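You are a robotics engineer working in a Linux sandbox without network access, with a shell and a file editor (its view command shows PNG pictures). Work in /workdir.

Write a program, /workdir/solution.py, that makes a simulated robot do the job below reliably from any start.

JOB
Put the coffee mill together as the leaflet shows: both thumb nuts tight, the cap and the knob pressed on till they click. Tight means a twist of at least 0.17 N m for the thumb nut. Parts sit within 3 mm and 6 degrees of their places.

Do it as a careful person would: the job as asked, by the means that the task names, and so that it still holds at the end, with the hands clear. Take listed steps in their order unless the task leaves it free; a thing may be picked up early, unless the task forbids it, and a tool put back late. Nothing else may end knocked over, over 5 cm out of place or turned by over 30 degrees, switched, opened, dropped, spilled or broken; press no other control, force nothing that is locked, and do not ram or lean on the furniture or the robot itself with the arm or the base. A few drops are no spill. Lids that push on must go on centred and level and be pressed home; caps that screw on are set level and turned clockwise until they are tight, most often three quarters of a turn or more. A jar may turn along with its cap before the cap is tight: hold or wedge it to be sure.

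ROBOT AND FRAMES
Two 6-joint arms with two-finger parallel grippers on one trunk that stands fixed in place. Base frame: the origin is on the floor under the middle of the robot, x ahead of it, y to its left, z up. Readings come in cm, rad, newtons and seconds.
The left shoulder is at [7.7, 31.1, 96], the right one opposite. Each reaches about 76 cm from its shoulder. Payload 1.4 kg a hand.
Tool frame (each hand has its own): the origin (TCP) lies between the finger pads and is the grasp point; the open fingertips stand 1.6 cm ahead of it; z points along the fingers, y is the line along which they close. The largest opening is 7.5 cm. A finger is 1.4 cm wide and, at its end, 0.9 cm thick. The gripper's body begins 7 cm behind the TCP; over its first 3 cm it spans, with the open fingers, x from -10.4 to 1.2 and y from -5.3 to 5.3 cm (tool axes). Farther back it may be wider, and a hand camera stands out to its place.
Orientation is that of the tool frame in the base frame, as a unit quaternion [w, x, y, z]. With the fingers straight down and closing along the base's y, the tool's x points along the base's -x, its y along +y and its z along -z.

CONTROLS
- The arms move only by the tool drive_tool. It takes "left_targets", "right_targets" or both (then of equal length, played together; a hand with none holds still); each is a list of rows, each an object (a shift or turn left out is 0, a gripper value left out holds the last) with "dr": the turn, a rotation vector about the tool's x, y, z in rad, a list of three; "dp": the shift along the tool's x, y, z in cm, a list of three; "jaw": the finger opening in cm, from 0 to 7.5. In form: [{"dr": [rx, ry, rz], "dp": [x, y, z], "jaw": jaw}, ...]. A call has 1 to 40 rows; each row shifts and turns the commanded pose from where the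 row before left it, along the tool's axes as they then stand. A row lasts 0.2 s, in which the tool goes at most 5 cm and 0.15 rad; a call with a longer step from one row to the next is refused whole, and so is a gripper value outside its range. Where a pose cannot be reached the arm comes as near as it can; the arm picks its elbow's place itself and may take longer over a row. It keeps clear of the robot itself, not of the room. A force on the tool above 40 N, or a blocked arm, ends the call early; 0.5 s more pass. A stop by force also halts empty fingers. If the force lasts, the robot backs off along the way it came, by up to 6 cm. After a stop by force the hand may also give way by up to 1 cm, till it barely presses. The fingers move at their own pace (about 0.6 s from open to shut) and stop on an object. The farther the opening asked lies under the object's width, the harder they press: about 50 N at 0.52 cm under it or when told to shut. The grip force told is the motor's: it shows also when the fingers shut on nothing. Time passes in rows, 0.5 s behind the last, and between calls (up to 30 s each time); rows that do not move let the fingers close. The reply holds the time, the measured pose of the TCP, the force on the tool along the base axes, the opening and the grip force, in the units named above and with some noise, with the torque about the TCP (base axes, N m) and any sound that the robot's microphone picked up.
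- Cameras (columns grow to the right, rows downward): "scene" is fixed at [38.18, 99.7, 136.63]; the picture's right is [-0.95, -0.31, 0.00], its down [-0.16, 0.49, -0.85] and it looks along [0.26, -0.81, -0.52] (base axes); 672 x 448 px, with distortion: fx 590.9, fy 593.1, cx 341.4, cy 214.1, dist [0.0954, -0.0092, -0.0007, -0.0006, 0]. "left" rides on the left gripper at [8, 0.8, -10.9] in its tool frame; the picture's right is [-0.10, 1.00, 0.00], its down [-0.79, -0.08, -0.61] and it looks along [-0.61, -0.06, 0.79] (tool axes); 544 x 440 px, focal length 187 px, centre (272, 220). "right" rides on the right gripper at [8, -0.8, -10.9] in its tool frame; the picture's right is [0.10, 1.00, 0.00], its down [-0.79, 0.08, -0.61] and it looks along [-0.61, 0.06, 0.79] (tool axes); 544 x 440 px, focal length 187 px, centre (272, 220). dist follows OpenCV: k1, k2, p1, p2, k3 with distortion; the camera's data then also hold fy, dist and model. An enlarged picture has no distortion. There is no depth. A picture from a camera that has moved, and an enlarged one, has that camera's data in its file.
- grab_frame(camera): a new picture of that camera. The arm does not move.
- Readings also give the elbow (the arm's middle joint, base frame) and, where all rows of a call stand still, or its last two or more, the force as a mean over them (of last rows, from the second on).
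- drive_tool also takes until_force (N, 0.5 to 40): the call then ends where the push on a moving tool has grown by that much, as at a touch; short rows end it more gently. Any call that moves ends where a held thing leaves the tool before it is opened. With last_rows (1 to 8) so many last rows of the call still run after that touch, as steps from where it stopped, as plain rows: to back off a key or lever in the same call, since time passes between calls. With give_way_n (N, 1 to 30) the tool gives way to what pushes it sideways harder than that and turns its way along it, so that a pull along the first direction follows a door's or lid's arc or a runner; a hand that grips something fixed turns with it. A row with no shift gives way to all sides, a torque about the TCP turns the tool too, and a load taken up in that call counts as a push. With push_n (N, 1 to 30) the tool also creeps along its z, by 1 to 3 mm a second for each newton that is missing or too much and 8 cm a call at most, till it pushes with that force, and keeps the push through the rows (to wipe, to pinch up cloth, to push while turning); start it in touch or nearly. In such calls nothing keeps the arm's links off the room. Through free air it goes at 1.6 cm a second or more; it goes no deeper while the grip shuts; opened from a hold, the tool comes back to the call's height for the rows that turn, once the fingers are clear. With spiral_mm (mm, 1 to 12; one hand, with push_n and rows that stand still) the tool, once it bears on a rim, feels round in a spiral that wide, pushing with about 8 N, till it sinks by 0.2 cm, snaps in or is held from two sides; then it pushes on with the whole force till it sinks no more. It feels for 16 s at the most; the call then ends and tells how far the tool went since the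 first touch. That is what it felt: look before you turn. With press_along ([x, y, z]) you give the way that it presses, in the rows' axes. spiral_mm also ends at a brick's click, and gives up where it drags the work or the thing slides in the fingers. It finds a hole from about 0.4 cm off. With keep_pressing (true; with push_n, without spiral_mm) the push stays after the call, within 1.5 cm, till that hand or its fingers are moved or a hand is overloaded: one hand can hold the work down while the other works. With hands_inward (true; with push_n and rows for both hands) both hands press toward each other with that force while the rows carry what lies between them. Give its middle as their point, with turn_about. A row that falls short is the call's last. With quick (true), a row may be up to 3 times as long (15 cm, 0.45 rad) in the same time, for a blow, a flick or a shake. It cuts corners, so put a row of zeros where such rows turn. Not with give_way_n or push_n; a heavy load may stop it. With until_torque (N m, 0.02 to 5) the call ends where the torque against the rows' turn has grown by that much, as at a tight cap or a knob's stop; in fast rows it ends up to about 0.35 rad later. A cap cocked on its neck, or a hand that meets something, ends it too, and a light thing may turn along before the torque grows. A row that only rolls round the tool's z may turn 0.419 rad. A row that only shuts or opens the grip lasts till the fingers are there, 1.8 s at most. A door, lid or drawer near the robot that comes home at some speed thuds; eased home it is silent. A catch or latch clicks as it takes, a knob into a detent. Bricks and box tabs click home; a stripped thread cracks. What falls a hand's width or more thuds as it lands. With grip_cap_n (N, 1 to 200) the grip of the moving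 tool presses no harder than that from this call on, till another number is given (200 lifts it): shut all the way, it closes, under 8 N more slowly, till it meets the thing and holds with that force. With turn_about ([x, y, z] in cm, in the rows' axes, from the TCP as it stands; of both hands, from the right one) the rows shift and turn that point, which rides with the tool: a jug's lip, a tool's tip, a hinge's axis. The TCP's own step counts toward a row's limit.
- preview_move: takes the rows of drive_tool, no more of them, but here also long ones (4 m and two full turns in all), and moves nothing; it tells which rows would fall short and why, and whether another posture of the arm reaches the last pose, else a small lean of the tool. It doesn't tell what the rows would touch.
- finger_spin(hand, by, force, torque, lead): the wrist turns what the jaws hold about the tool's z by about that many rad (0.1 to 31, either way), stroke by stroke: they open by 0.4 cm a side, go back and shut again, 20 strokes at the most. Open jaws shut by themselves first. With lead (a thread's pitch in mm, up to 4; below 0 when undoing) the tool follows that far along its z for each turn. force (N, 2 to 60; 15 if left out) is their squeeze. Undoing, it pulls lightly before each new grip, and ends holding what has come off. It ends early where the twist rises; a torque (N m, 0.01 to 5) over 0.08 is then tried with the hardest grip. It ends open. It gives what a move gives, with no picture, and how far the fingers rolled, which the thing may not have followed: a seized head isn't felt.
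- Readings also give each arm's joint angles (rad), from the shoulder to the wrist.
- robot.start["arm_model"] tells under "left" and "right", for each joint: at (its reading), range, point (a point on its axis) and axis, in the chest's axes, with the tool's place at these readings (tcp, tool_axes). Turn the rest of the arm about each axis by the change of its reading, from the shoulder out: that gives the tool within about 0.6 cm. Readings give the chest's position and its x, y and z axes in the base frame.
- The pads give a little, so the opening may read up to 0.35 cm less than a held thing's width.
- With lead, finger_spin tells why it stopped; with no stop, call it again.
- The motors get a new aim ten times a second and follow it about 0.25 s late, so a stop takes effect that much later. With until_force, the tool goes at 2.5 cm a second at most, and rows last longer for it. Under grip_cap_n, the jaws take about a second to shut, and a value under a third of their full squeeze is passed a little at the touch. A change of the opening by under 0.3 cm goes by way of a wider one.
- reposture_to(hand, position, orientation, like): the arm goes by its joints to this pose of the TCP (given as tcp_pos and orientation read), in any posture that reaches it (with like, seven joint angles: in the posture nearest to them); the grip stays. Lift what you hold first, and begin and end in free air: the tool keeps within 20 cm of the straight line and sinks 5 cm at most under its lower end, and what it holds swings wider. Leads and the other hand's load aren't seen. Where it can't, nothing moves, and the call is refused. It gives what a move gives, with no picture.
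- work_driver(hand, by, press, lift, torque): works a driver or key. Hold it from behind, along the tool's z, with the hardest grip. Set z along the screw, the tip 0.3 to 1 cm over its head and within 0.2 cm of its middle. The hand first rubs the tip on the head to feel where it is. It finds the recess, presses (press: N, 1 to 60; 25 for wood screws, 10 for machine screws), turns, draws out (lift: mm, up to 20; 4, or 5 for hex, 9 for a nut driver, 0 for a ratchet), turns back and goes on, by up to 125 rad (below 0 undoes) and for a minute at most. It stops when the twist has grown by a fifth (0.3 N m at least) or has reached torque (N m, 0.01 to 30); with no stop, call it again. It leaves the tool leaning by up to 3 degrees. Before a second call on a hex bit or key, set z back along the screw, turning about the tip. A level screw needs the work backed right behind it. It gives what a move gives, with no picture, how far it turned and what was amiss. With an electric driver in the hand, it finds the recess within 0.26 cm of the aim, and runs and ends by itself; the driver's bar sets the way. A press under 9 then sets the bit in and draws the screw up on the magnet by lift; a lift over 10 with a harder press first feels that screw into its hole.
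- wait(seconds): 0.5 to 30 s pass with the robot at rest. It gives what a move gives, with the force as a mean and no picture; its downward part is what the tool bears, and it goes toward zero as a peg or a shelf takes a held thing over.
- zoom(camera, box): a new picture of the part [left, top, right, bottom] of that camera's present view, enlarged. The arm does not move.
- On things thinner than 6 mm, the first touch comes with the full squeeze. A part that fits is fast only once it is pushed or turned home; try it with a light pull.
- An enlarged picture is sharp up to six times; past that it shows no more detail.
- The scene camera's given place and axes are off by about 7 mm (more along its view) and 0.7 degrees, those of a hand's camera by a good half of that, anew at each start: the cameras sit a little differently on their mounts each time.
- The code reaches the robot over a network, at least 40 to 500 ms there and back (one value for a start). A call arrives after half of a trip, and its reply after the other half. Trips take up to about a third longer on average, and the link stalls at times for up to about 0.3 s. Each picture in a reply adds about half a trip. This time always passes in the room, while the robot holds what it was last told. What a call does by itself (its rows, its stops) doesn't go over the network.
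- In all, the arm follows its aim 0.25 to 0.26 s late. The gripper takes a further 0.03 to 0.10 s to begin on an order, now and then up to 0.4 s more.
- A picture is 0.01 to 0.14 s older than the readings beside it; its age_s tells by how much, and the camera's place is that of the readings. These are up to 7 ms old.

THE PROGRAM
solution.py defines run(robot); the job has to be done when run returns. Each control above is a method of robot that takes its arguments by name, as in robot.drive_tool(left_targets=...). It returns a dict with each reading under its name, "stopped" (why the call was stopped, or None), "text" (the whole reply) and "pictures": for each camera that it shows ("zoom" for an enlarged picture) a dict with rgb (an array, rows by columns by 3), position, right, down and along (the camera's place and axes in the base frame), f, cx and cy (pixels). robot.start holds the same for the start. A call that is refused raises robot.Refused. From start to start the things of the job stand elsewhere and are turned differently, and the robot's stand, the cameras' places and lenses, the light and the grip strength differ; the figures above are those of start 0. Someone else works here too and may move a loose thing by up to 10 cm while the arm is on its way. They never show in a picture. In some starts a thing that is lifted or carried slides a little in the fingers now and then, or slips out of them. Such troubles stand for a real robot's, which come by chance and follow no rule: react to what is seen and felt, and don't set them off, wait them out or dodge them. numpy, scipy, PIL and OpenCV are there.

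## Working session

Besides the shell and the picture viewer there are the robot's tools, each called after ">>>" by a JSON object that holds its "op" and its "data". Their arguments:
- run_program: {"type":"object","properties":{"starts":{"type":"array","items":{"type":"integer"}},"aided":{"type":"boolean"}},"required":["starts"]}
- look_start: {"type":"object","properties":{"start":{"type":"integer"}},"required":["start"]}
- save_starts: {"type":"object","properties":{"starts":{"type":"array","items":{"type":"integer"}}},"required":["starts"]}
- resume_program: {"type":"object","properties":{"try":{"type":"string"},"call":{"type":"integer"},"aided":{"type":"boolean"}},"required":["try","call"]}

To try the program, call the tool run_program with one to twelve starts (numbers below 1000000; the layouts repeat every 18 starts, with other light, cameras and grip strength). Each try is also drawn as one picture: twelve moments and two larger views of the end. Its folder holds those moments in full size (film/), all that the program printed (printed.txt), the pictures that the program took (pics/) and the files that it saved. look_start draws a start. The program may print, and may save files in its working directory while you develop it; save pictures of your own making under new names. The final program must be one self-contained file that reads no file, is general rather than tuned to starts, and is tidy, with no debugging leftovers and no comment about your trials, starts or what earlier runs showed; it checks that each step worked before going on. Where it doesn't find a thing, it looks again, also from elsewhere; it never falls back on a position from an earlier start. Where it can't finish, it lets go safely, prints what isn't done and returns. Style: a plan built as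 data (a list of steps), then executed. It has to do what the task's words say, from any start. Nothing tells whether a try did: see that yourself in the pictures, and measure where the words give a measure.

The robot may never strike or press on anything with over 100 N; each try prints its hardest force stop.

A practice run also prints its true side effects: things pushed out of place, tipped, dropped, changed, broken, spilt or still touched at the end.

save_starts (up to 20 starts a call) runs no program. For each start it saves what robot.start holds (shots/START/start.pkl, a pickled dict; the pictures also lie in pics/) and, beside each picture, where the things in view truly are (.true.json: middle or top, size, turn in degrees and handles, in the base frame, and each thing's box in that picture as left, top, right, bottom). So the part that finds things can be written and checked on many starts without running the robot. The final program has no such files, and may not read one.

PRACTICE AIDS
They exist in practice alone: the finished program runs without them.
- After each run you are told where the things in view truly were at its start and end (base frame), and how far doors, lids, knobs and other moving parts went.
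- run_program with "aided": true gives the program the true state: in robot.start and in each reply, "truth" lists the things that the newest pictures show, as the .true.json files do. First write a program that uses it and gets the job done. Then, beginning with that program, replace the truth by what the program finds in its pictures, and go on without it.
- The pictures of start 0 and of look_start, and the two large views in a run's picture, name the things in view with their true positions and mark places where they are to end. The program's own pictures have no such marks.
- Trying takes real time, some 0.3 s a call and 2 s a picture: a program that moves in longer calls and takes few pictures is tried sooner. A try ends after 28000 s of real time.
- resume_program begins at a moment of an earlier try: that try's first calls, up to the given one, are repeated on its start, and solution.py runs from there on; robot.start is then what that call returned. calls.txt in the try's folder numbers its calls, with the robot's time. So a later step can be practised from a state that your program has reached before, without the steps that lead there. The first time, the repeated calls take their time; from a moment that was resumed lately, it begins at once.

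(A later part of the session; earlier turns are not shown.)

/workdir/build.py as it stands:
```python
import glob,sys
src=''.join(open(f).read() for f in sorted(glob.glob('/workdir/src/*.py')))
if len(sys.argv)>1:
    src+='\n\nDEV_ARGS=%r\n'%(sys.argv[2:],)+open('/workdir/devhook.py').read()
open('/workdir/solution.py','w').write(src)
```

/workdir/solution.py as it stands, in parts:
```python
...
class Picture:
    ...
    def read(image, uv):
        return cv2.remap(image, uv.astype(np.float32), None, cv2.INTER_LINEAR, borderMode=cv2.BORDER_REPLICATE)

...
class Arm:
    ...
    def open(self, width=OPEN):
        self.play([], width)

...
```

```bash
cd /workdir && export OMP_NUM_THREADS=1 && python build.py dev && python -c "import ast;ast.parse(open('solution.py').read())" && wc solution.py && cat devhook.py | head -120 && diff -r src src_ctx12a | head -200
```

```text
  2374  13785 116337 solution.py
# ======== dev hooks
import pickle, time, sys, os, traceback, builtins
np.set_printoptions(precision=2,suppress=True,linewidth=200)
_log=open('log.txt','w'); _calls=[0]; _clock=[0.]
def LOG(*a): builtins.print(f'[{_calls[0]} {_clock[0]:.0f}s]',*a,file=_log,flush=True)
def print(*a): LOG('PRINT',*a); builtins.print(*a) if not str(a[0]).startswith(' ') and os.environ.get('REPLAY') is None and _say else None
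_say=True
class Proxy:
    def __init__(s,robot):
        s._r=robot; s.start=robot.start; s.Refused=robot.Refused; s._f=open('replies.pkl','wb') if 'keep' in DEV_ARGS and not isinstance(robot,Replay) else None
        s._keep('start',{},robot.start)
    def _keep(s,name,kw,r):
        if not s._f: return
        r=dict(r); r['pictures']={k:{**v,'rgb':cv2.imencode('.png',v['rgb'],[cv2.IMWRITE_PNG_COMPRESSION,1])[1]} for k,v in r.get('pictures',{}).items()}
        pickle.dump((name,kw,r),s._f); s._f.flush()
    def __getattr__(s,name):
        def call(**kw):
            try: r=getattr(s._r,name)(**kw)
            except s.Refused as e: LOG('   TEXT refused',name,e); raise
            _calls[0]+=1; _clock[0]=r.get('clock',_clock[0]); s._keep(name,kw,r)
            extra=[l for l in r.get('text','').split('\n') if not l.startswith(('left_','right_','clock','chest','left joints','right joints')) and l.strip()]
            if name in('drive_tool','reposture_to') and (extra or r.get('stopped')): LOG('   TEXT',extra,r.get('stopped'))
            return r
        return call
class Replay:
    class Refused(Exception): pass
        s.f=open(path,'rb'); s.start=s.next()[2]
    def next(s):
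        name,kw,r=pickle.load(s.f)
        for v in r['pictures'].values(): v['rgb']=cv2.imdecode(v['rgb'],1)
        return name,kw,r
    def __getattr__(s,name):
        def call(**kw):
            n,_,r=s.next()
            if n!=name: raise SystemExit(f'replay diverged at {_calls[0]}: wanted {name}, had {n}')
            return r
        return call
def overlay(outlines,name,flip=True):
    pics=[]
    for o in outlines:
        if o.picture not in pics: pics.append(o.picture)
    ims=[]
    for p in pics:
        im=(255*np.clip(p.rgb[:,:,::-1]/max(60,np.quantile(p.rgb[::4,::4],.995)),0,1)**.65).astype(np.uint8).copy()
        for o in outlines:
            if o.picture is p:
                t=o.misfit(Fit.noise(o)+.3)[1]
                for (u,v),tt in zip(o.project()[1],t): cv2.circle(im,(int(u*16),int(v*16)),13,(0,255,0) if tt>.5 else (255,0,255),-1,cv2.LINE_AA,4)
        ims.append(im[::-1,::-1])
    if ims:
        os.makedirs('ov',exist_ok=True); cv2.imwrite(f'ov/{_calls[0]:04d}_{name.replace(" ","_")}.jpg',np.hstack(ims),[cv2.IMWRITE_JPEG_QUALITY,88])
_last={}
_fit_init=Fit.__init__
def _fi(s,*a,**k): _fit_init(s,*a,**k); _last['fit']=s
Fit.__init__=_fi
def hook(cls,name,after):
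    if not hasattr(cls,name): return
    f=getattr(cls,name)
    def g(s,*a,**k):
        t=time.process_time(); r=f(s,*a,**k); _last['cpu']=time.process_time()-t; after(s,r,*a,**k); return r
    setattr(cls,name,g)
_learn=Arm.learn
def _l(s,fit):
    before=s.prior()[0]; seen=s.T; _learn(s,fit); g=gap_between(before,seen)
    LOG('  learn',s.side,'surprise',g[:3],g[3:]/DEG,'rest',norm(gap_between(seen,s.T)[:3]).__round__(3),{b.name:round(fit.match(b),2) for b in fit.support})
    overlay(fit.outlines,'learn_'+s.side) if 'ovl' in DEV_ARGS else None
Arm.learn=_l
hook(Arm,'play',lambda s,r,aims,*a,**k:LOG('   play',s.side,len(aims),'at',s.T[:3,3],'lag',s.lag/DEG,'sag',s.sag/DEG,'F',s.force,'jaw',s.jaw))
_settle=Arm.settle
def _s(s,target,side,ahead,turn,point,*a,**k):
    ride=apply(inv(s.T),point); n=_calls[0]; r=_settle(s,target,side,ahead,turn,point,*a,**k)
    LOG('  settle %.1f'%r,_calls[0]-n,gap_between(s.T,target,apply(s.T,ride))*[1,1,1,57.3,57.3,57.3]); return r
Arm.settle=_s
hook(Bench,'place_camera',lambda s,r,arm:LOG('camera',arm.side,arm.camera.T[:3,3],round(_last['fit'].match(arm.fingers),2)))
hook(Bench,'find_part',lambda s,r,arm,kind,*a,**k:LOG('find',kind.name,None if r is None else r.place,'cpu %.1f'%_last['cpu']))
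def _ex(s,r,arm,part,*a,**k):
    f=_last['fit']; 
    if not f.outlines: return
    p=f.outlines[-1].picture; pts=apply(part.world,part.kind.skin); pts=pts[~part.shape.hides(apply(inv(part.world),p.camera.place),part.kind.skin)]
    LOG('  examine',part.name,round(r,2),part.place,round(yaw_of(part.world)/DEG,1),'hue',np.median(hues(p.read(p.smooth,p.project(pts)[None])[0]),axis=0)); overlay(f.outlines,'examine_'+part.name)
hook(Bench,'examine',_ex)
exec(open('/workdir/devmore.py').read())
_run=run
def run(robot):
    t=time.process_time()
    try: _run(Proxy(robot))
    except Exception: LOG(traceback.format_exc()); builtins.print(traceback.format_exc()[-130:])
    LOG('cpu',time.process_time()-t)
if __name__=='__main__' and os.environ.get('REPLAY'): run(Replay(os.environ['REPLAY']))
diff -r src/c_parts.py src_ctx12a/c_parts.py
158c158
<          0, (0.23, -0.8), (0, 0, 0.6), 2.35, 0.35, leans=(60, 90, 180), count=2),
---
>          0, (0.14, -0.7), (0, 0, 0.6), 2.35, 0.35, leans=(60, 90, 180), count=2),
162c162
<          0, (0.17, -0.8), (0, 0, 0.42), 1.8, 0.2, leans=(90, 118, 180)),
---
>          0, (0.15, -0.75), (0, 0, 0.42), 1.8, 0.2, leans=(90, 118, 180)),
diff -r src/d_arm.py src_ctx12a/d_arm.py
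401c401
<             self.robot.wait(seconds=0.5)
---
>             self.take(self.robot.wait(seconds=0.5))
diff -r src/f_bench.py src_ctx12a/f_bench.py
6c6
< COLOUR_TOLERANCE = 0.25
---
> COLOUR_TOLERANCE = 0.3
138c138
<         return fit.match(part) - 2 * max(0.0, colour_gap(picture, part, self.screens) - COLOUR_TOLERANCE), fit
---
>         return fit.match(part) - max(0.0, colour_gap(picture, part, self.screens) - COLOUR_TOLERANCE), fit
151c151
<         keep &= kind.colour_gap(hues(picture.smooth[tuple(np.clip(uv, 0, picture.size - 1).astype(int).T[::-1])])) < 2.7 * COLOUR_TOLERANCE
---
>         keep &= kind.colour_gap(hues(picture.smooth[tuple(np.clip(uv, 0, picture.size - 1).astype(int).T[::-1])])) < 2.25 * COLOUR_TOLERANCE
diff -r src/g_room.py src_ctx12a/g_room.py
84,88c84,85
<     def comfort(self, arm, poses, jaw, obstacles, picky=False):
<         """How well the arm can work at all of these tool poses; -inf if it cannot.
< 
<         picky: it must also keep its elbow bent and, at the first pose, stay on its side of the mill and see its fingertips.
<         """
---
>     def comfort(self, arm, poses, jaw, obstacles, bend=0.0):
>         """How well the arm can work at all of these tool poses, with its elbow bent so far at least; -inf if it cannot."""
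95c92
<             if q is None or (picky and q[2] < ELBOW_STEADY - 0.15):
---
>             if q is None or q[2] < bend:
98,101d94
<         eye, *tips = apply(poses[0], [arm.camera.T[:3, 3], (0, jaw / 2, 1), (0, -jaw / 2, 1)])
<         across = apply(inv(self.mill.T), poses[0][:3, 3])[0] * np.sign(arm.base[1])
<         if picky and (across > 3 or len(in_sight(eye, np.array(tips), obstacles)) < 2):
<             return -math.inf
107c100
<     def ways_to_hold(self, part, T, lift, spare=SNUG, picky=False, among=None):
---
>     def ways_to_hold(self, part, T, lift, spare=SNUG, bend=0.0, among=None):
114c107
<             comforts = [self.comfort(arm, [tool, shifted(tool, lift), poised(tool)], jaw, obstacles, picky)
---
>             comforts = [self.comfort(arm, [tool, shifted(tool, lift), poised(tool)], jaw, obstacles, bend)
diff -r src/i_hands.py src_ctx12a/i_hands.py
26,28c26
<             part.T = first
<             if not part.seat:
<                 self.parts.remove(part)
---
>             self.parts.remove(part)
60c58
<         """Finds from an enlarged picture how the part sits in the fingers, unless other things hide it."""
---
>         """Finds from an enlarged picture how the part sits in the fingers."""
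62,63d59
<         if share_in_sight(arm.camera.place, part, [body for body in self.solids if body is not part]) < 0.6:
<             return
76c72
<         best_of(part, [first] + starts[1:], attempt)
---
>         return best_of(part, [first] + starts[1:], attempt)[0]
167,168c163,164
<             for picky in (True, False):
<                 goals = self.ways_to_hold(part, goal, way_out, SNUG, picky)
---
>             for bend in (ELBOW_STEADY - 0.15, 0.0):
>                 goals = self.ways_to_hold(part, goal, way_out, SNUG, bend)
diff -r src/j_fit.py src_ctx12a/j_fit.py
102c102
<         part, obstacles, jaw = arm.held, self.obstacles(arm.held), arm.held.width + SNUG
---
>         part, obstacles = arm.held, self.obstacles(arm.held)
106,107c106
<             room = self.room(hand_points(round(jaw, 1)), ends, obstacles).min()
<             return [self.comfort(arm, ends, jaw, obstacles, picky) for picky in (True, False)] + [self.comfort(arm, ends, jaw, []) + 15 * room]
---
>             return [self.comfort(arm, ends, part.width + SNUG, things) for things in (obstacles, [])]
diff -r src/k_steps.py src_ctx12a/k_steps.py
93a94
>         self.twists = twists
198c199
<                     part.seat = seat
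---
>                     self.confirm(arm, part, seat, seat.clear)
208,209d208
<         if (part := self.part_in(seat)) and not any(arm.held for arm in self.arms):
<             self.confirm(self.nearest_arm(part), part, seat, seat.clear)
```

>>> {"op": "run_program", "data": {"starts": [108,109,110,112,114,116,117,119,120,122,123,124]}}

```text
start 108: the program ran to its end; ended at 2175 s after 1187 calls; force stops 0; side effects: none; picture: runs/032_start108/film.png
truly, at the start (base frame, cm): coffee mill middle [51.6, 11.5, 79.6], turned -89.0 degrees; grounds cup middle [48.3, 44.3, 76.6], turned -88.0 degrees; mill spindle middle [67.1, 31.5, 81.4], turned -88.0 degrees; cone burr middle [57.6, 31.1, 76.3], turned -88.0 degrees; coil spring middle [59.3, 40.2, 75.7], turned -88.0 degrees; ring burr middle [47.6, 30.8, 76.0], turned -88.0 degrees; bean hopper middle [63.6, -16.3, 77.2], turned -91.0 degrees; hopper cover middle [53.7, -11.2, 75.5], turned -91.0 degrees; setting ring middle [43.5, -27.2, 75.1], turned -91.0 degrees; mill crank middle [43.6, -17.5, 76.8], turned -91.0 degrees; thumb nut middle [65.6, 46.9, 75.3], turned -88.0 degrees; thumb nut middle [65.8, 40.4, 75.3], turned -88.0 degrees; spindle cap middle [53.6, -18.7, 75.3], turned -91.0 degrees; crank knob middle [53.5, -25.7, 76.3], turned -91.0 degrees; duster middle [47.4, 62.4, 74.7]; burr tray middle [55.8, 38.1, 75.1], turned -88.0 degrees
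truly, at the end (base frame, cm): coffee mill middle [51.6, 11.5, 79.6], turned -89.0 degrees; grounds cup middle [49.1, 11.5, 77.5], turned -89.0 degrees; bean hopper middle [51.6, 11.6, 86.2], turned -89.0 degrees; hopper cover middle [51.5, 11.5, 89.4], turned -59.0 degrees; setting ring middle [51.5, 11.4, 91.1], turned -97.0 degrees; mill crank middle [51.5, 7.8, 92.9], turned -90.0 degrees; thumb nut middle [51.7, 5.5, 84.7], turned -67.0 degrees; thumb nut middle [51.5, 17.5, 84.7], turned 133.0 degrees; spindle cap middle [51.5, 11.3, 93.8], turned -63.0 degrees; crank knob middle [51.6, 4.1, 94.0], turned -58.0 degrees; duster middle [47.4, 62.4, 74.7]; burr tray middle [55.8, 38.1, 75.1], turned -88.0 degrees; crank tray middle [53.6, -18.2, 74.9], turned -91.0 degrees
The mill is put together.

start 109: the program ran to its end; ended at 1868 s after 1243 calls; force stops 0; side effects: none; picture: runs/032_start109/film.png
truly, at the start (base frame, cm): coffee mill middle [54.9, 15.1, 79.6], turned -83.0 degrees; grounds cup middle [46.3, 46.3, 76.6], turned -88.0 degrees; mill spindle middle [65.2, 33.5, 81.4], turned -88.0 degrees; cone burr middle [55.7, 33.2, 76.3], turned -88.0 degrees; coil spring middle [57.3, 42.2, 75.7], turned -88.0 degrees; ring burr middle [45.7, 32.7, 76.0], turned -88.0 degrees; bean hopper middle [64.0, -13.4, 77.2], turned -84.0 degrees; hopper cover middle [53.5, -9.4, 75.5], turned -84.0 degrees; setting ring middle [45.2, -26.6, 75.1], turned -84.0 degrees; mill crank middle [44.2, -16.9, 76.8], turned -84.0 degrees; thumb nut middle [63.6, 49.0, 75.3], turned -88.0 degrees; thumb nut middle [63.8, 42.5, 75.3], turned -88.0 degrees; spindle cap middle [54.3, -16.9, 75.3], turned -84.0 degrees; crank knob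 middle [55.0, -23.9, 76.3], turned -84.0 degrees; duster middle [47.4, 62.4, 74.7]; burr tray middle [53.9, 40.1, 75.1], turned -88.0 degrees
truly, at the end (base frame, cm): coffee mill middle [54.9, 15.1, 79.6], turned -83.0 degrees; grounds cup middle [52.3, 14.8, 77.5], turned -83.0 degrees; bean hopper middle [54.9, 15.2, 86.2], turned -83.0 degrees; hopper cover middle [54.8, 15.0, 89.4], turned -53.0 degrees; setting ring middle [54.8, 15.0, 91.1], turned -55.0 degrees; mill crank middle [55.2, 11.4, 92.9], turned -84.0 degrees; thumb nut middle [54.2, 21.1, 84.7], turned 159.0 degrees; thumb nut middle [55.6, 9.1, 84.7], turned -110.0 degrees; spindle cap middle [54.8, 14.9, 93.8], turned -52.0 degrees; crank knob middle [55.5, 7.6, 94.0], turned -50.0 degrees; burr tray middle [53.9, 40.1, 75.1], turned -88.0 degrees; duster middle [47.4, 62.4, 74.7]; crank tray middle [54.2, -16.4, 74.9], turned -84.0 degrees
press_on spindle cap: the left arm stopped: stopped in row 2 (left hand): the arm was blocked; the commanded pose is now the measured one
press_on spindle cap: the left arm stopped: stopped in row 2 (left hand): the arm was blocked; the commanded pose is now the measured one
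press_on spindle cap: the left arm stopped: stopped in row 2 (left hand): the arm was blocked; the commanded pose is now the measured one
press_on spindle cap: the left arm stopped: stopped in row 2 (left hand): the arm was blocked; the commanded pose is now the measured one
The mill is put together.

start 110: the program ran to its end; ended at 1673 s after 1040 calls; force stops 0; side effects: none; picture: runs/032_start110/film.png
truly, at the start (base frame, cm): coffee mill middle [51.9, 13.8, 79.6], turned -100.0 degrees; grounds cup middle [43.6, 45.3, 76.6], turned -91.0 degrees; mill spindle middle [61.6, 31.3, 81.4], turned -91.0 degrees; cone burr middle [52.1, 31.6, 76.3], turned -91.0 degrees; coil spring middle [54.3, 40.5, 75.7], turned -91.0 degrees; ring burr middle [42.1, 31.8, 76.0], turned -91.0 degrees; bean hopper middle [60.1, -15.5, 77.2], turned -90.0 degrees; hopper cover middle [50.1, -10.6, 75.5], turned -90.0 degrees; setting ring middle [40.1, -26.8, 75.1], turned -90.0 degrees; mill crank middle [40.1, -17.1, 76.8], turned -90.0 degrees; thumb nut middle [61.0, 46.9, 75.3], turned -91.0 degrees; thumb nut middle [60.8, 40.4, 75.3], turned -91.0 degrees; spindle cap middle [50.1, -18.1, 75.3], turned -90.0 degrees; crank knob middle [50.1, -25.1, 76.3], turned -90.0 degrees; duster middle [42.4, 62.4, 74.7]; burr tray middle [50.8, 38.6, 75.1], turned -91.0 degrees
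truly, at the end (base frame, cm): coffee mill middle [51.9, 13.8, 79.6], turned -100.0 degrees; grounds cup middle [49.4, 14.2, 77.5], turned -100.0 degrees; bean hopper middle [51.9, 13.7, 86.2], turned -100.0 degrees; hopper cover middle [51.9, 13.7, 89.4], turned -68.0 degrees; setting ring middle [52.0, 13.6, 91.1], turned -39.0 degrees; mill crank middle [51.3, 10.1, 92.9], turned -100.0 degrees; thumb nut middle [52.9, 19.7, 84.7], turned 152.0 degrees; thumb nut middle [50.9, 7.9, 84.7], turned -146.0 degrees; spindle cap middle [52.0, 13.5, 93.8], turned -66.0 degrees; crank knob middle [50.7, 6.4, 94.0], turned -53.0 degrees; burr tray middle [50.8, 38.6, 75.1], turned -91.0 degrees; duster middle [42.4, 62.4, 74.7]; crank tray middle [50.1, -17.6, 74.9], turned -90.0 degrees
fit hopper: the hopper is not where it was
The mill is put together.

start 112: the program ran to its end; ended at 2066 s after 1198 calls; force stops 0; side effects: none; picture: runs/032_start112/film.png
truly, at the start (base frame, cm): coffee mill middle [52.1, 9.3, 79.6], turned -81.0 degrees; grounds cup middle [41.0, 43.4, 76.6], turned -85.0 degrees; mill spindle middle [60.6, 31.7, 81.4], turned -85.0 degrees; cone burr middle [51.1, 30.8, 76.3], turned -85.0 degrees; coil spring middle [52.3, 39.9, 75.7], turned -85.0 degrees; ring burr middle [41.1, 29.9, 76.0], turned -85.0 degrees; bean hopper middle [59.8, -13.0, 77.2], turned -87.0 degrees; hopper cover middle [49.6, -8.5, 75.5], turned -87.0 degrees; setting ring middle [40.5, -25.3, 75.1], turned -87.0 degrees; mill crank middle [40.0, -15.6, 76.8], turned -87.0 degrees; thumb nut middle [58.1, 47.0, 75.3], turned -85.0 degrees; thumb nut middle [58.7, 40.5, 75.3], turned -85.0 degrees; spindle cap middle [50.0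, -16.0, 75.3], turned -87.0 degrees; crank knob middle [50.4, -23.0, 76.3], turned -87.0 degrees; crank tray middle [50.0, -15.5, 74.9], turned -87.0 degrees; duster middle [42.4, 62.4, 74.7]
truly, at the end (base frame, cm): coffee mill middle [52.1, 9.3, 79.6], turned -81.0 degrees; grounds cup middle [49.6, 8.9, 77.5], turned -81.0 degrees; bean hopper middle [52.2, 9.3, 86.2], turned -81.0 degrees; hopper cover middle [52.2, 9.2, 89.4], turned -75.0 degrees; setting ring middle [52.2, 9.1, 91.1], turned -44.0 degrees; mill crank middle [52.7, 5.6, 92.9], turned -81.0 degrees; thumb nut middle [53.1, 3.4, 84.7], turned -89.0 degrees; thumb nut middle [51.2, 15.2, 84.7], turned 162.0 degrees; spindle cap middle [52.2, 9.0, 93.8], turned -60.0 degrees; crank knob middle [53.3, 1.8, 94.0], turned -75.0 degrees; burr tray middle [49.0, 37.6, 75.1], turned -85.0 degrees; duster middle [42.4, 62.4, 74.7]; crank tray middle [50.0, -15.5, 74.9], turned -87.0 degrees
fit hopper: the part slipped out of the right hand
fit thumb nut: the thumb nut is not where it was
fit thumb nut: the part slipped out of the left hand
The mill is put together.

start 114: the program ran to its end; ended at 1406 s after 411 calls; force stops 0; side effects: none; picture: runs/032_start114/film.png
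truly, at the start (base frame, cm): coffee mill middle [54.9, 4.8, 79.6], turned -117.0 degrees; grounds cup middle [46.3, 41.3, 76.6], turned -91.0 degrees; mill spindle middle [64.4, 27.6, 81.4], turned -91.0 degrees; cone burr middle [54.9, 27.7, 76.3], turned -91.0 degrees; coil spring middle [57.0, 36.7, 75.7], turned -91.0 degrees; ring burr middle [44.9, 27.8, 76.0], turned -91.0 degrees; bean hopper middle [64.4, -20.1, 77.2], turned -85.0 degrees; hopper cover middle [54.0, -16.0, 75.5], turned -85.0 degrees; setting ring middle [45.5, -33.1, 75.1], turned -85.0 degrees; mill crank middle [44.7, -23.4, 76.8], turned -85.0 degrees; thumb nut middle [63.6, 43.1, 75.3], turned -91.0 degrees; thumb nut middle [63.5, 36.6, 75.3], turned -91.0 degrees; spindle cap middle [54.7, -23.5, 75.3], turned -85.0 degrees; crank knob middle [55.3, -30.5, 76.3], turned -85.0 degrees; duster middle [47.4, 57.4, 74.7]; burr tray middle [53.5, 34.7, 75.1], turned -91.0 degrees
truly, at the end (base frame, cm): coffee mill middle [54.9, 4.8, 79.6], turned -117.0 degrees; grounds cup middle [52.6, 5.9, 77.5], turned -117.0 degrees; mill spindle middle [54.9, 4.8, 87.0], turned -115.0 degrees; cone burr middle [54.8, 4.8, 84.0], turned -115.0 degrees; coil spring middle [57.0, 36.7, 75.7], turned -91.0 degrees; ring burr middle [39.5, 19.8, 76.5], turned 130.0 degrees; bean hopper middle [64.4, -20.1, 77.2], turned -85.0 degrees; hopper cover middle [54.0, -16.0, 75.5], turned -85.0 degrees; setting ring middle [45.5, -33.1, 75.1], turned -85.0 degrees; mill crank middle [44.7, -23.4, 76.8], turned -85.0 degrees; thumb nut middle [63.6, 43.1, 75.3], turned -91.0 degrees; thumb nut middle [63.5, 36.6, 75.3], turned -91.0 degrees; spindle cap middle [54.7, -23.5, 75.3], turned -85.0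 degrees; crank knob middle [55.3, -30.5, 76.3], turned -85.0 degrees; duster middle [47.4, 57.4, 74.7]; burr tray middle [53.5, 34.7, 75.1], turned -91.0 degrees
fit ring burr: the part slipped out of the left hand
fit ring burr: the part slipped out of the left hand
fit ring burr: the ring burr is nowhere to be seen
fit ring burr: the ring burr is nowhere to be seen
fit ring burr: the ring burr is nowhere to be seen
fit ring burr: the ring burr is nowhere to be seen
Not done: fit ring burr, fit coil spring, fit hopper, fit thumb nut, tighten thumb nut, fit thumb nut, tighten thumb nut, fit hopper cover, fit setting ring, fit crank, press_on spindle cap, press_on crank knob

start 116: the program ran to its end; ended at 2118 s after 1107 calls; force stops 0; side effects: none; picture: runs/032_start116/film.png
truly, at the start (base frame, cm): coffee mill middle [52.8, 3.4, 79.6], turned -98.0 degrees; grounds cup middle [47.2, 38.2, 76.6], turned -81.0 degrees; mill spindle middle [67.5, 27.8, 81.4], turned -81.0 degrees; cone burr middle [58.1, 26.3, 76.3], turned -81.0 degrees; coil spring middle [58.6, 35.5, 75.7], turned -81.0 degrees; ring burr middle [48.2, 24.7, 76.0], turned -81.0 degrees; bean hopper middle [63.6, -19.3, 77.2], turned -89.0 degrees; hopper cover middle [53.5, -14.4, 75.5], turned -89.0 degrees; setting ring middle [43.7, -30.7, 75.1], turned -89.0 degrees; mill crank middle [43.6, -21.0, 76.8], turned -89.0 degrees; thumb nut middle [64.0, 42.9, 75.3], turned -81.0 degrees; thumb nut middle [65.0, 36.5, 75.3], turned -81.0 degrees; spindle cap middle [53.6, -21.9, 75.3], turned -89.0 degrees; crank knob middle [53.7, -28.9, 76.3], turned -89.0 degrees; duster middle [47.4, 57.4, 74.7]; crank tray middle [53.6, -21.4, 74.9], turned -89.0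 degrees
truly, at the end (base frame, cm): coffee mill middle [52.8, 3.4, 79.6], turned -98.0 degrees; grounds cup middle [50.3, 3.7, 77.5], turned -98.0 degrees; bean hopper middle [52.7, 3.4, 86.2], turned -98.0 degrees; hopper cover middle [52.7, 3.3, 89.4], turned -68.0 degrees; setting ring middle [52.7, 3.2, 91.1], turned 11.0 degrees; mill crank middle [52.2, -0.3, 92.9], turned -98.0 degrees; thumb nut middle [52.0, -2.5, 84.7], turned -69.0 degrees; thumb nut middle [53.7, 9.4, 84.7], turned 162.0 degrees; spindle cap middle [52.6, 3.1, 93.8], turned -73.0 degrees; crank knob middle [51.7, -4.1, 94.0], turned -51.0 degrees; duster middle [47.4, 57.4, 74.7]; burr tray middle [55.5, 32.9, 75.1], turned -81.0 degrees; crank tray middle [53.7, -21.4, 74.9], turned -89.0 degrees
fit crank: the part slipped out of the left hand
The mill is put together.

start 117: the program ran to its end; ended at 1112 s after 579 calls; force stops 0; side effects: none; picture: runs/032_start117/film.png
truly, at the start (base frame, cm): coffee mill middle [51.3, 11.3, 79.6], turned -83.0 degrees; grounds cup middle [43.2, 45.2, 76.6], turned -89.0 degrees; mill spindle middle [61.8, 32.0, 81.4], turned -89.0 degrees; cone burr middle [52.3, 31.9, 76.3], turned -89.0 degrees; coil spring middle [54.1, 40.9, 75.7], turned -89.0 degrees; ring burr middle [42.3, 31.7, 76.0], turned -89.0 degrees; bean hopper middle [60.9, -16.4, 77.2], turned -92.0 degrees; hopper cover middle [51.1, -11.0, 75.5], turned -92.0 degrees; setting ring middle [40.5, -26.8, 75.1], turned -92.0 degrees; mill crank middle [40.8, -17.1, 76.8], turned -92.0 degrees; thumb nut middle [60.5, 47.5, 75.3], turned -89.0 degrees; thumb nut middle [60.6, 41.0, 75.3], turned -89.0 degrees; spindle cap middle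 [50.8, -18.5, 75.3], turned -92.0 degrees; crank knob middle [50.5, -25.5, 76.3], turned -92.0 degrees; duster middle [42.4, 62.4, 74.7]; crank tray middle [50.8, -18.0, 74.9], turned -92.0 degrees
truly, at the end (base frame, cm): coffee mill middle [51.3, 11.3, 79.6], turned -83.0 degrees; grounds cup middle [48.7, 11.1, 77.5], turned -83.0 degrees; mill spindle middle [51.3, 11.3, 87.0], turned -80.0 degrees; coil spring middle [51.3, 11.3, 87.0], turned -107.0 degrees; ring burr middle [51.2, 11.4, 83.4], turned -84.0 degrees; bean hopper middle [51.2, 11.3, 86.2], turned -83.0 degrees; hopper cover middle [51.1, -11.0, 75.5], turned -92.0 degrees; setting ring middle [40.5, -26.8, 75.1], turned -92.0 degrees; mill crank middle [40.8, -17.1, 76.8], turned -92.0 degrees; thumb nut middle [60.6, 45.9, 75.6], turned -168.0 degrees; thumb nut middle [50.6, 17.3, 84.7], turned 169.0 degrees; spindle cap middle [50.8, -18.5, 75.3], turned -92.0 degrees; crank knob middle [50.5, -25.5, 76.3], turned -92.0 degrees; burr tray middle [50.6, 38.8, 75.1], turned -89.0 degrees; duster middle [42.4, 62.4, 74.7]; crank tray middle [50.8, -18.0, 74.9], turned -92.0 degrees
fit thumb nut: the part slipped out of the left hand
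fit thumb nut: no hand can take the thumb nut to its place
fit thumb nut: no hand can stand the thumb nut up
fit thumb nut: no hand can stand the thumb nut up
fit thumb nut: no hand can stand the thumb nut up
fit thumb nut: no hand can stand the thumb nut up
Not done: fit thumb nut, tighten thumb nut, fit hopper cover, fit setting ring, fit crank, press_on spindle cap, press_on crank knob

start 119: the program ran to its end; ended at 2023 s after 1195 calls; force stops 0; side effects: none; picture: runs/032_start119/film.png
truly, at the start (base frame, cm): coffee mill middle [52.1, 14.8, 79.6], turned -93.0 degrees; grounds cup middle [41.8, 45.4, 76.6], turned -89.0 degrees; mill spindle middle [60.3, 32.1, 81.4], turned -89.0 degrees; cone burr middle [50.8, 32.0, 76.3], turned -89.0 degrees; coil spring middle [52.7, 41.0, 75.7], turned -89.0 degrees; ring burr middle [40.8, 31.9, 76.0], turned -89.0 degrees; bean hopper middle [62.2, -15.5, 77.2], turned -88.0 degrees; hopper cover middle [52.0, -10.8, 75.5], turned -88.0 degrees; setting ring middle [42.5, -27.3, 75.1], turned -88.0 degrees; mill crank middle [42.2, -17.6, 76.8], turned -88.0 degrees; thumb nut middle [59.1, 47.5, 75.3], turned -89.0 degrees; thumb nut middle [59.2, 41.0, 75.3], turned -89.0 degrees; spindle cap middle [52.2, -18.3, 75.3], turned -88.0 degrees; crank knob middle [52.4, -25.3, 76.3], turned -88.0 degrees; duster middle [42.4, 62.4, 74.7]; burr tray middle [49.2, 38.9, 75.1], turned -89.0 degrees
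truly, at the end (base frame, cm): coffee mill middle [52.1, 14.8, 79.6], turned -93.0 degrees; grounds cup middle [49.6, 14.9, 77.5], turned -93.0 degrees; bean hopper middle [52.1, 14.7, 86.2], turned -92.0 degrees; hopper cover middle [52.1, 14.6, 89.4], turned -61.0 degrees; setting ring middle [52.1, 14.6, 91.1], turned -72.0 degrees; mill crank middle [51.9, 10.9, 92.9], turned -94.0 degrees; thumb nut middle [52.4, 20.8, 84.7], turned 155.0 degrees; thumb nut middle [51.8, 8.8, 84.7], turned -139.0 degrees; spindle cap middle [52.1, 14.4, 93.8], turned -60.0 degrees; crank knob middle [51.6, 7.2, 94.0], turned -43.0 degrees; burr tray middle [49.2, 38.9, 75.1], turned -89.0 degrees; duster middle [42.4, 62.4, 74.7]; crank tray middle [52.2, -17.8, 74.9], turned -88.0 degrees
The mill is put together.

start 120: the program ran to its end; ended at 2033 s after 1277 calls; force stops 0; side effects: none; picture: runs/032_start120/film.png
truly, at the start (base frame, cm): coffee mill middle [51.2, 16.5, 79.6], turned -72.0 degrees; grounds cup middle [43.6, 50.3, 76.6], turned -91.0 degrees; mill spindle middle [61.8, 36.5, 81.4], turned -91.0 degrees; cone burr middle [52.3, 36.7, 76.3], turned -91.0 degrees; coil spring middle [54.4, 45.6, 75.7], turned -91.0 degrees; ring burr middle [42.3, 36.8, 76.0], turned -91.0 degrees; bean hopper middle [62.1, -11.1, 77.2], turned -95.0 degrees; hopper cover middle [52.6, -5.3, 75.5], turned -95.0 degrees; setting ring middle [41.2, -20.6, 75.1], turned -95.0 degrees; mill crank middle [42.1, -10.9, 76.8], turned -95.0 degrees; thumb nut middle [61.0, 52.0, 75.3], turned -91.0 degrees; thumb nut middle [60.9, 45.5, 75.3], turned -91.0 degrees; spindle cap middle [51.9, -12.8, 75.3], turned -95.0 degrees; crank knob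 middle [51.3, -19.7, 76.3], turned -95.0 degrees; duster middle [42.4, 67.4, 74.7]; burr tray middle [50.9, 43.7, 75.1], turned -91.0 degrees
truly, at the end (base frame, cm): coffee mill middle [51.2, 16.5, 79.6], turned -71.0 degrees; grounds cup middle [48.8, 15.7, 77.5], turned -71.0 degrees; bean hopper middle [51.2, 16.4, 86.2], turned -72.0 degrees; hopper cover middle [51.2, 16.3, 89.4], turned -72.0 degrees; setting ring middle [51.2, 16.2, 91.1], turned -71.0 degrees; mill crank middle [52.2, 12.7, 92.8], turned -72.0 degrees; thumb nut middle [49.3, 22.2, 84.7], turned 143.0 degrees; thumb nut middle [53.1, 10.8, 84.7], turned -116.0 degrees; spindle cap middle [51.2, 16.0, 93.9], turned -64.0 degrees; crank knob middle [53.3, 9.1, 93.9], turned -57.0 degrees; burr tray middle [50.9, 43.7, 75.1], turned -91.0 degrees; duster middle [42.4, 67.4, 74.7]; crank tray middle [52.0, -12.3, 74.9], turned -95.0 degrees
fit grounds cup: the fingers did not get hold of the grounds cup
fit cone burr: the cone burr is not where it was
fit thumb nut: the part slipped out of the right hand
The mill is put together.

start 122: the program ran to its end; ended at 1910 s after 1076 calls; force stops 0; side effects: none; picture: runs/032_start122/film.png
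truly, at the start (base frame, cm): coffee mill middle [52.6, 8.5, 79.6], turned -91.0 degrees; grounds cup middle [47.4, 41.7, 76.6], turned -94.0 degrees; mill spindle middle [64.8, 27.0, 81.4], turned -94.0 degrees; cone burr middle [55.4, 27.6, 76.3], turned -94.0 degrees; coil spring middle [58.0, 36.4, 75.7], turned -94.0 degrees; ring burr middle [45.4, 28.3, 76.0], turned -94.0 degrees; bean hopper middle [66.7, -22.3, 77.2], turned -106.0 degrees; hopper cover middle [58.5, -14.7, 75.5], turned -106.0 degrees; setting ring middle [44.3, -27.4, 75.1], turned -106.0 degrees; mill crank middle [47.1, -18.1, 76.8], turned -106.0 degrees; thumb nut middle [64.9, 42.5, 75.3], turned -94.0 degrees; thumb nut middle [64.4, 36.0, 75.3], turned -94.0 degrees; spindle cap middle [56.4, -21.9, 75.3], turned -106.0 degrees; crank knob middle [54.4, -28.6, 76.3], turned -106.0 degrees; duster middle [47.4, 57.4, 74.7]; burr tray middle [54.3, 34.7, 75.1], turned -94.0 degrees
truly, at the end (base frame, cm): coffee mill middle [52.6, 8.5, 79.6], turned -91.0 degrees; grounds cup middle [50.1, 8.6, 77.5], turned -91.0 degrees; mill spindle middle [52.6, 8.4, 87.0], turned -95.0 degrees; coil spring middle [52.6, 8.5, 87.0], turned -114.0 degrees; ring burr middle [52.6, 8.5, 83.4], turned -91.0 degrees; bean hopper middle [52.5, 8.4, 86.2], turned -91.0 degrees; hopper cover middle [57.5, -2.4, 75.0], turned 50.0 degrees; setting ring middle [44.3, -27.4, 75.1], turned -106.0 degrees; mill crank middle [47.1, -18.1, 76.8], turned -106.0 degrees; thumb nut middle [52.7, 14.5, 84.7], turned 153.0 degrees; thumb nut middle [52.5, 2.5, 84.7], turned -159.0 degrees; spindle cap middle [56.4, -21.9, 75.3], turned -106.0 degrees; crank knob middle [54.4, -28.6, 76.3], turned -106.0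 degrees; duster middle [47.4, 57.4, 74.7]; burr tray middle [54.3, 34.7, 75.1], turned -94.0 degrees; crank tray middle [56.5, -21.4, 74.9], turned -106.0 degrees
fit thumb nut: the part slipped out of the left hand
fit hopper cover: the part slipped out of the right hand
fit hopper cover: the hopper cover is nowhere to be seen
fit hopper cover: the hopper cover is nowhere to be seen
fit hopper cover: the hopper cover is nowhere to be seen
fit hopper cover: the hopper cover is nowhere to be seen
fit hopper cover: the hopper cover is nowhere to be seen
Not done: fit hopper cover, fit setting ring, fit crank, press_on spindle cap, press_on crank knob

start 123: the program ran to its end; ended at 1753 s after 1049 calls; force stops 0; side effects: none; picture: runs/032_start123/film.png
truly, at the start (base frame, cm): coffee mill middle [52.7, 4.5, 79.6], turned -80.0 degrees; grounds cup middle [46.4, 37.3, 76.6], turned -92.0 degrees; mill spindle middle [64.3, 23.3, 81.4], turned -92.0 degrees; cone burr middle [54.9, 23.6, 76.3], turned -92.0 degrees; coil spring middle [57.1, 32.5, 75.7], turned -92.0 degrees; ring burr middle [44.9, 23.9, 76.0], turned -92.0 degrees; bean hopper middle [64.4, -19.8, 77.2], turned -81.0 degrees; hopper cover middle [53.7, -16.4, 75.5], turned -81.0 degrees; setting ring middle [46.3, -33.9, 75.1], turned -81.0 degrees; mill crank middle [44.9, -24.3, 76.8], turned -81.0 degrees; thumb nut middle [63.8, 38.8, 75.3], turned -92.0 degrees; thumb nut middle [63.6, 32.3, 75.3], turned -92.0 degrees; spindle cap middle [54.9, -23.8, 75.3], turned -81.0 degrees; crank knob middle [56.0, -30.7, 76.3], turned -81.0 degrees; duster middle [47.4, 57.4, 74.7]; burr tray middle [53.6, 30.6, 75.1], turned -92.0 degrees
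truly, at the end (base frame, cm): coffee mill middle [52.7, 4.4, 79.6], turned -80.0 degrees; grounds cup middle [50.2, 4.0, 77.5], turned -80.0 degrees; bean hopper middle [52.7, 4.4, 86.2], turned -80.0 degrees; hopper cover middle [52.7, 4.4, 89.4], turned -61.0 degrees; setting ring middle [52.7, 4.4, 91.1], turned -1.0 degrees; mill crank middle [53.2, 0.9, 92.9], turned -81.0 degrees; thumb nut middle [51.7, 10.4, 84.7], turned 179.0 degrees; thumb nut middle [53.7, -1.5, 84.7], turned -93.0 degrees; spindle cap middle [52.7, 4.4, 93.8], turned -42.0 degrees; crank knob middle [53.8, -2.8, 94.1], turned -55.0 degrees; duster middle [47.4, 57.4, 74.7]; burr tray middle [53.6, 30.6, 75.1], turned -92.0 degrees; crank tray middle [55.0, -23.3, 74.9], turned -81.0 degrees
fit thumb nut: the thumb nut is not where it was
The mill is put together.

start 124: the program ran to its end; ended at 1954 s after 1079 calls; force stops 0; side effects: none; picture: runs/032_start124/film.png
truly, at the start (base frame, cm): coffee mill middle [53.5, 2.9, 79.6], turned -91.0 degrees; grounds cup middle [46.3, 36.4, 76.6], turned -81.0 degrees; mill spindle middle [66.6, 26.0, 81.4], turned -81.0 degrees; cone burr middle [57.2, 24.5, 76.3], turned -81.0 degrees; coil spring middle [57.8, 33.7, 75.7], turned -81.0 degrees; ring burr middle [47.4, 22.9, 76.0], turned -81.0 degrees; bean hopper middle [63.6, -20.3, 77.2], turned -84.0 degrees; hopper cover middle [53.2, -16.3, 75.5], turned -84.0 degrees; setting ring middle [44.8, -33.4, 75.1], turned -84.0 degrees; mill crank middle [43.9, -23.8, 76.8], turned -84.0 degrees; thumb nut middle [63.2, 41.1, 75.3], turned -81.0 degrees; thumb nut middle [64.2, 34.7, 75.3], turned -81.0 degrees; spindle cap middle [53.9, -23.8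, 75.3], turned -84.0 degrees; crank knob middle [54.6, -30.7, 76.3], turned -84.0 degrees; duster middle [47.4, 57.4, 74.7]; burr tray middle [54.6, 31.2, 75.1], turned -81.0 degrees
truly, at the end (base frame, cm): coffee mill middle [53.5, 2.9, 79.6], turned -91.0 degrees; grounds cup middle [50.9, 2.9, 77.5], turned -91.0 degrees; bean hopper middle [53.5, 2.8, 86.2], turned -91.0 degrees; hopper cover middle [53.5, 2.7, 89.4], turned -69.0 degrees; setting ring middle [53.5, 2.7, 91.1], turned -10.0 degrees; mill crank middle [53.4, -0.9, 92.9], turned -91.0 degrees; thumb nut middle [53.3, -3.1, 84.7], turned -130.0 degrees; thumb nut middle [53.6, 8.9, 84.7], turned 170.0 degrees; spindle cap middle [53.5, 2.6, 93.8], turned -54.0 degrees; crank knob middle [53.3, -4.7, 94.0], turned -54.0 degrees; duster middle [47.4, 57.4, 74.7]; burr tray middle [54.6, 31.2, 75.1], turned -81.0 degrees; crank tray middle [53.9, -23.3, 74.9], turned -84.0 degrees
The mill is put together.
```

```bash
cd /workdir && cp -r src src_ctx13a && for s in 114 117 122; do echo == $s; grep "STEP\|PRINT" runs/032_start$s/log.txt | tail -14; ls runs/032_start$s; done
```

```text
== 114
[141 197s] === STEP fit cone burr
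[200 276s] === STEP fit ring burr
[209 295s] PRINT fit ring burr: the part slipped out of the left hand
[215 301s] === STEP fit ring burr
[228 340s] PRINT fit ring burr: the part slipped out of the left hand
[234 347s] === STEP fit ring burr
[278 590s] PRINT fit ring burr: the ring burr is nowhere to be seen
[278 590s] === STEP fit ring burr
[322 828s] PRINT fit ring burr: the ring burr is nowhere to be seen
[322 828s] === STEP fit ring burr
[367 1115s] PRINT fit ring burr: the ring burr is nowhere to be seen
[367 1115s] === STEP fit ring burr
[408 1383s] PRINT fit ring burr: the ring burr is nowhere to be seen
[411 1406s] PRINT Not done: fit ring burr, fit coil spring, fit hopper, fit thumb nut, tighten thumb nut, fit thumb nut, tighten thumb nut, fit hopper cover, fit setting ring, fit crank, press_on spindle cap, press_on crank knob
calls.txt
film
film.png
log.txt
ov
pics
printed.txt
solution.py
st
== 117
[374 578s] === STEP tighten thumb nut
[532 966s] === STEP fit thumb nut
[544 996s] PRINT fit thumb nut: the part slipped out of the left hand
[545 998s] === STEP fit thumb nut
[545 998s] PRINT fit thumb nut: no hand can take the thumb nut to its place
[550 1010s] === STEP fit thumb nut
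[554 1014s] PRINT fit thumb nut: no hand can stand the thumb nut up
[554 1014s] === STEP fit thumb nut
[566 1059s] PRINT fit thumb nut: no hand can stand the thumb nut up
[566 1059s] === STEP fit thumb nut
[569 1059s] PRINT fit thumb nut: no hand can stand the thumb nut up
[569 1059s] === STEP fit thumb nut
[577 1090s] PRINT fit thumb nut: no hand can stand the thumb nut up
[579 1112s] PRINT Not done: fit thumb nut, tighten thumb nut, fit hopper cover, fit setting ring, fit crank, press_on spindle cap, press_on crank knob
calls.txt
film
film.png
log.txt
ov
pics
printed.txt
solution.py
st
== 122
[653 1154s] === STEP tighten thumb nut
[853 1588s] === STEP fit hopper cover
[863 1610s] PRINT fit hopper cover: the part slipped out of the right hand
[869 1617s] === STEP fit hopper cover
[908 1671s] PRINT fit hopper cover: the hopper cover is nowhere to be seen
[908 1671s] === STEP fit hopper cover
[949 1727s] PRINT fit hopper cover: the hopper cover is nowhere to be seen
[949 1727s] === STEP fit hopper cover
[989 1784s] PRINT fit hopper cover: the hopper cover is nowhere to be seen
[989 1784s] === STEP fit hopper cover
[1030 1841s] PRINT fit hopper cover: the hopper cover is nowhere to be seen
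[1030 1841s] === STEP fit hopper cover
[1074 1900s] PRINT fit hopper cover: the hopper cover is nowhere to be seen
[1076 1910s] PRINT Not done: fit hopper cover, fit setting ring, fit crank, press_on spindle cap, press_on crank knob
calls.txt
film
film.png
log.txt
ov
pics
printed.txt
solution.py
st
```

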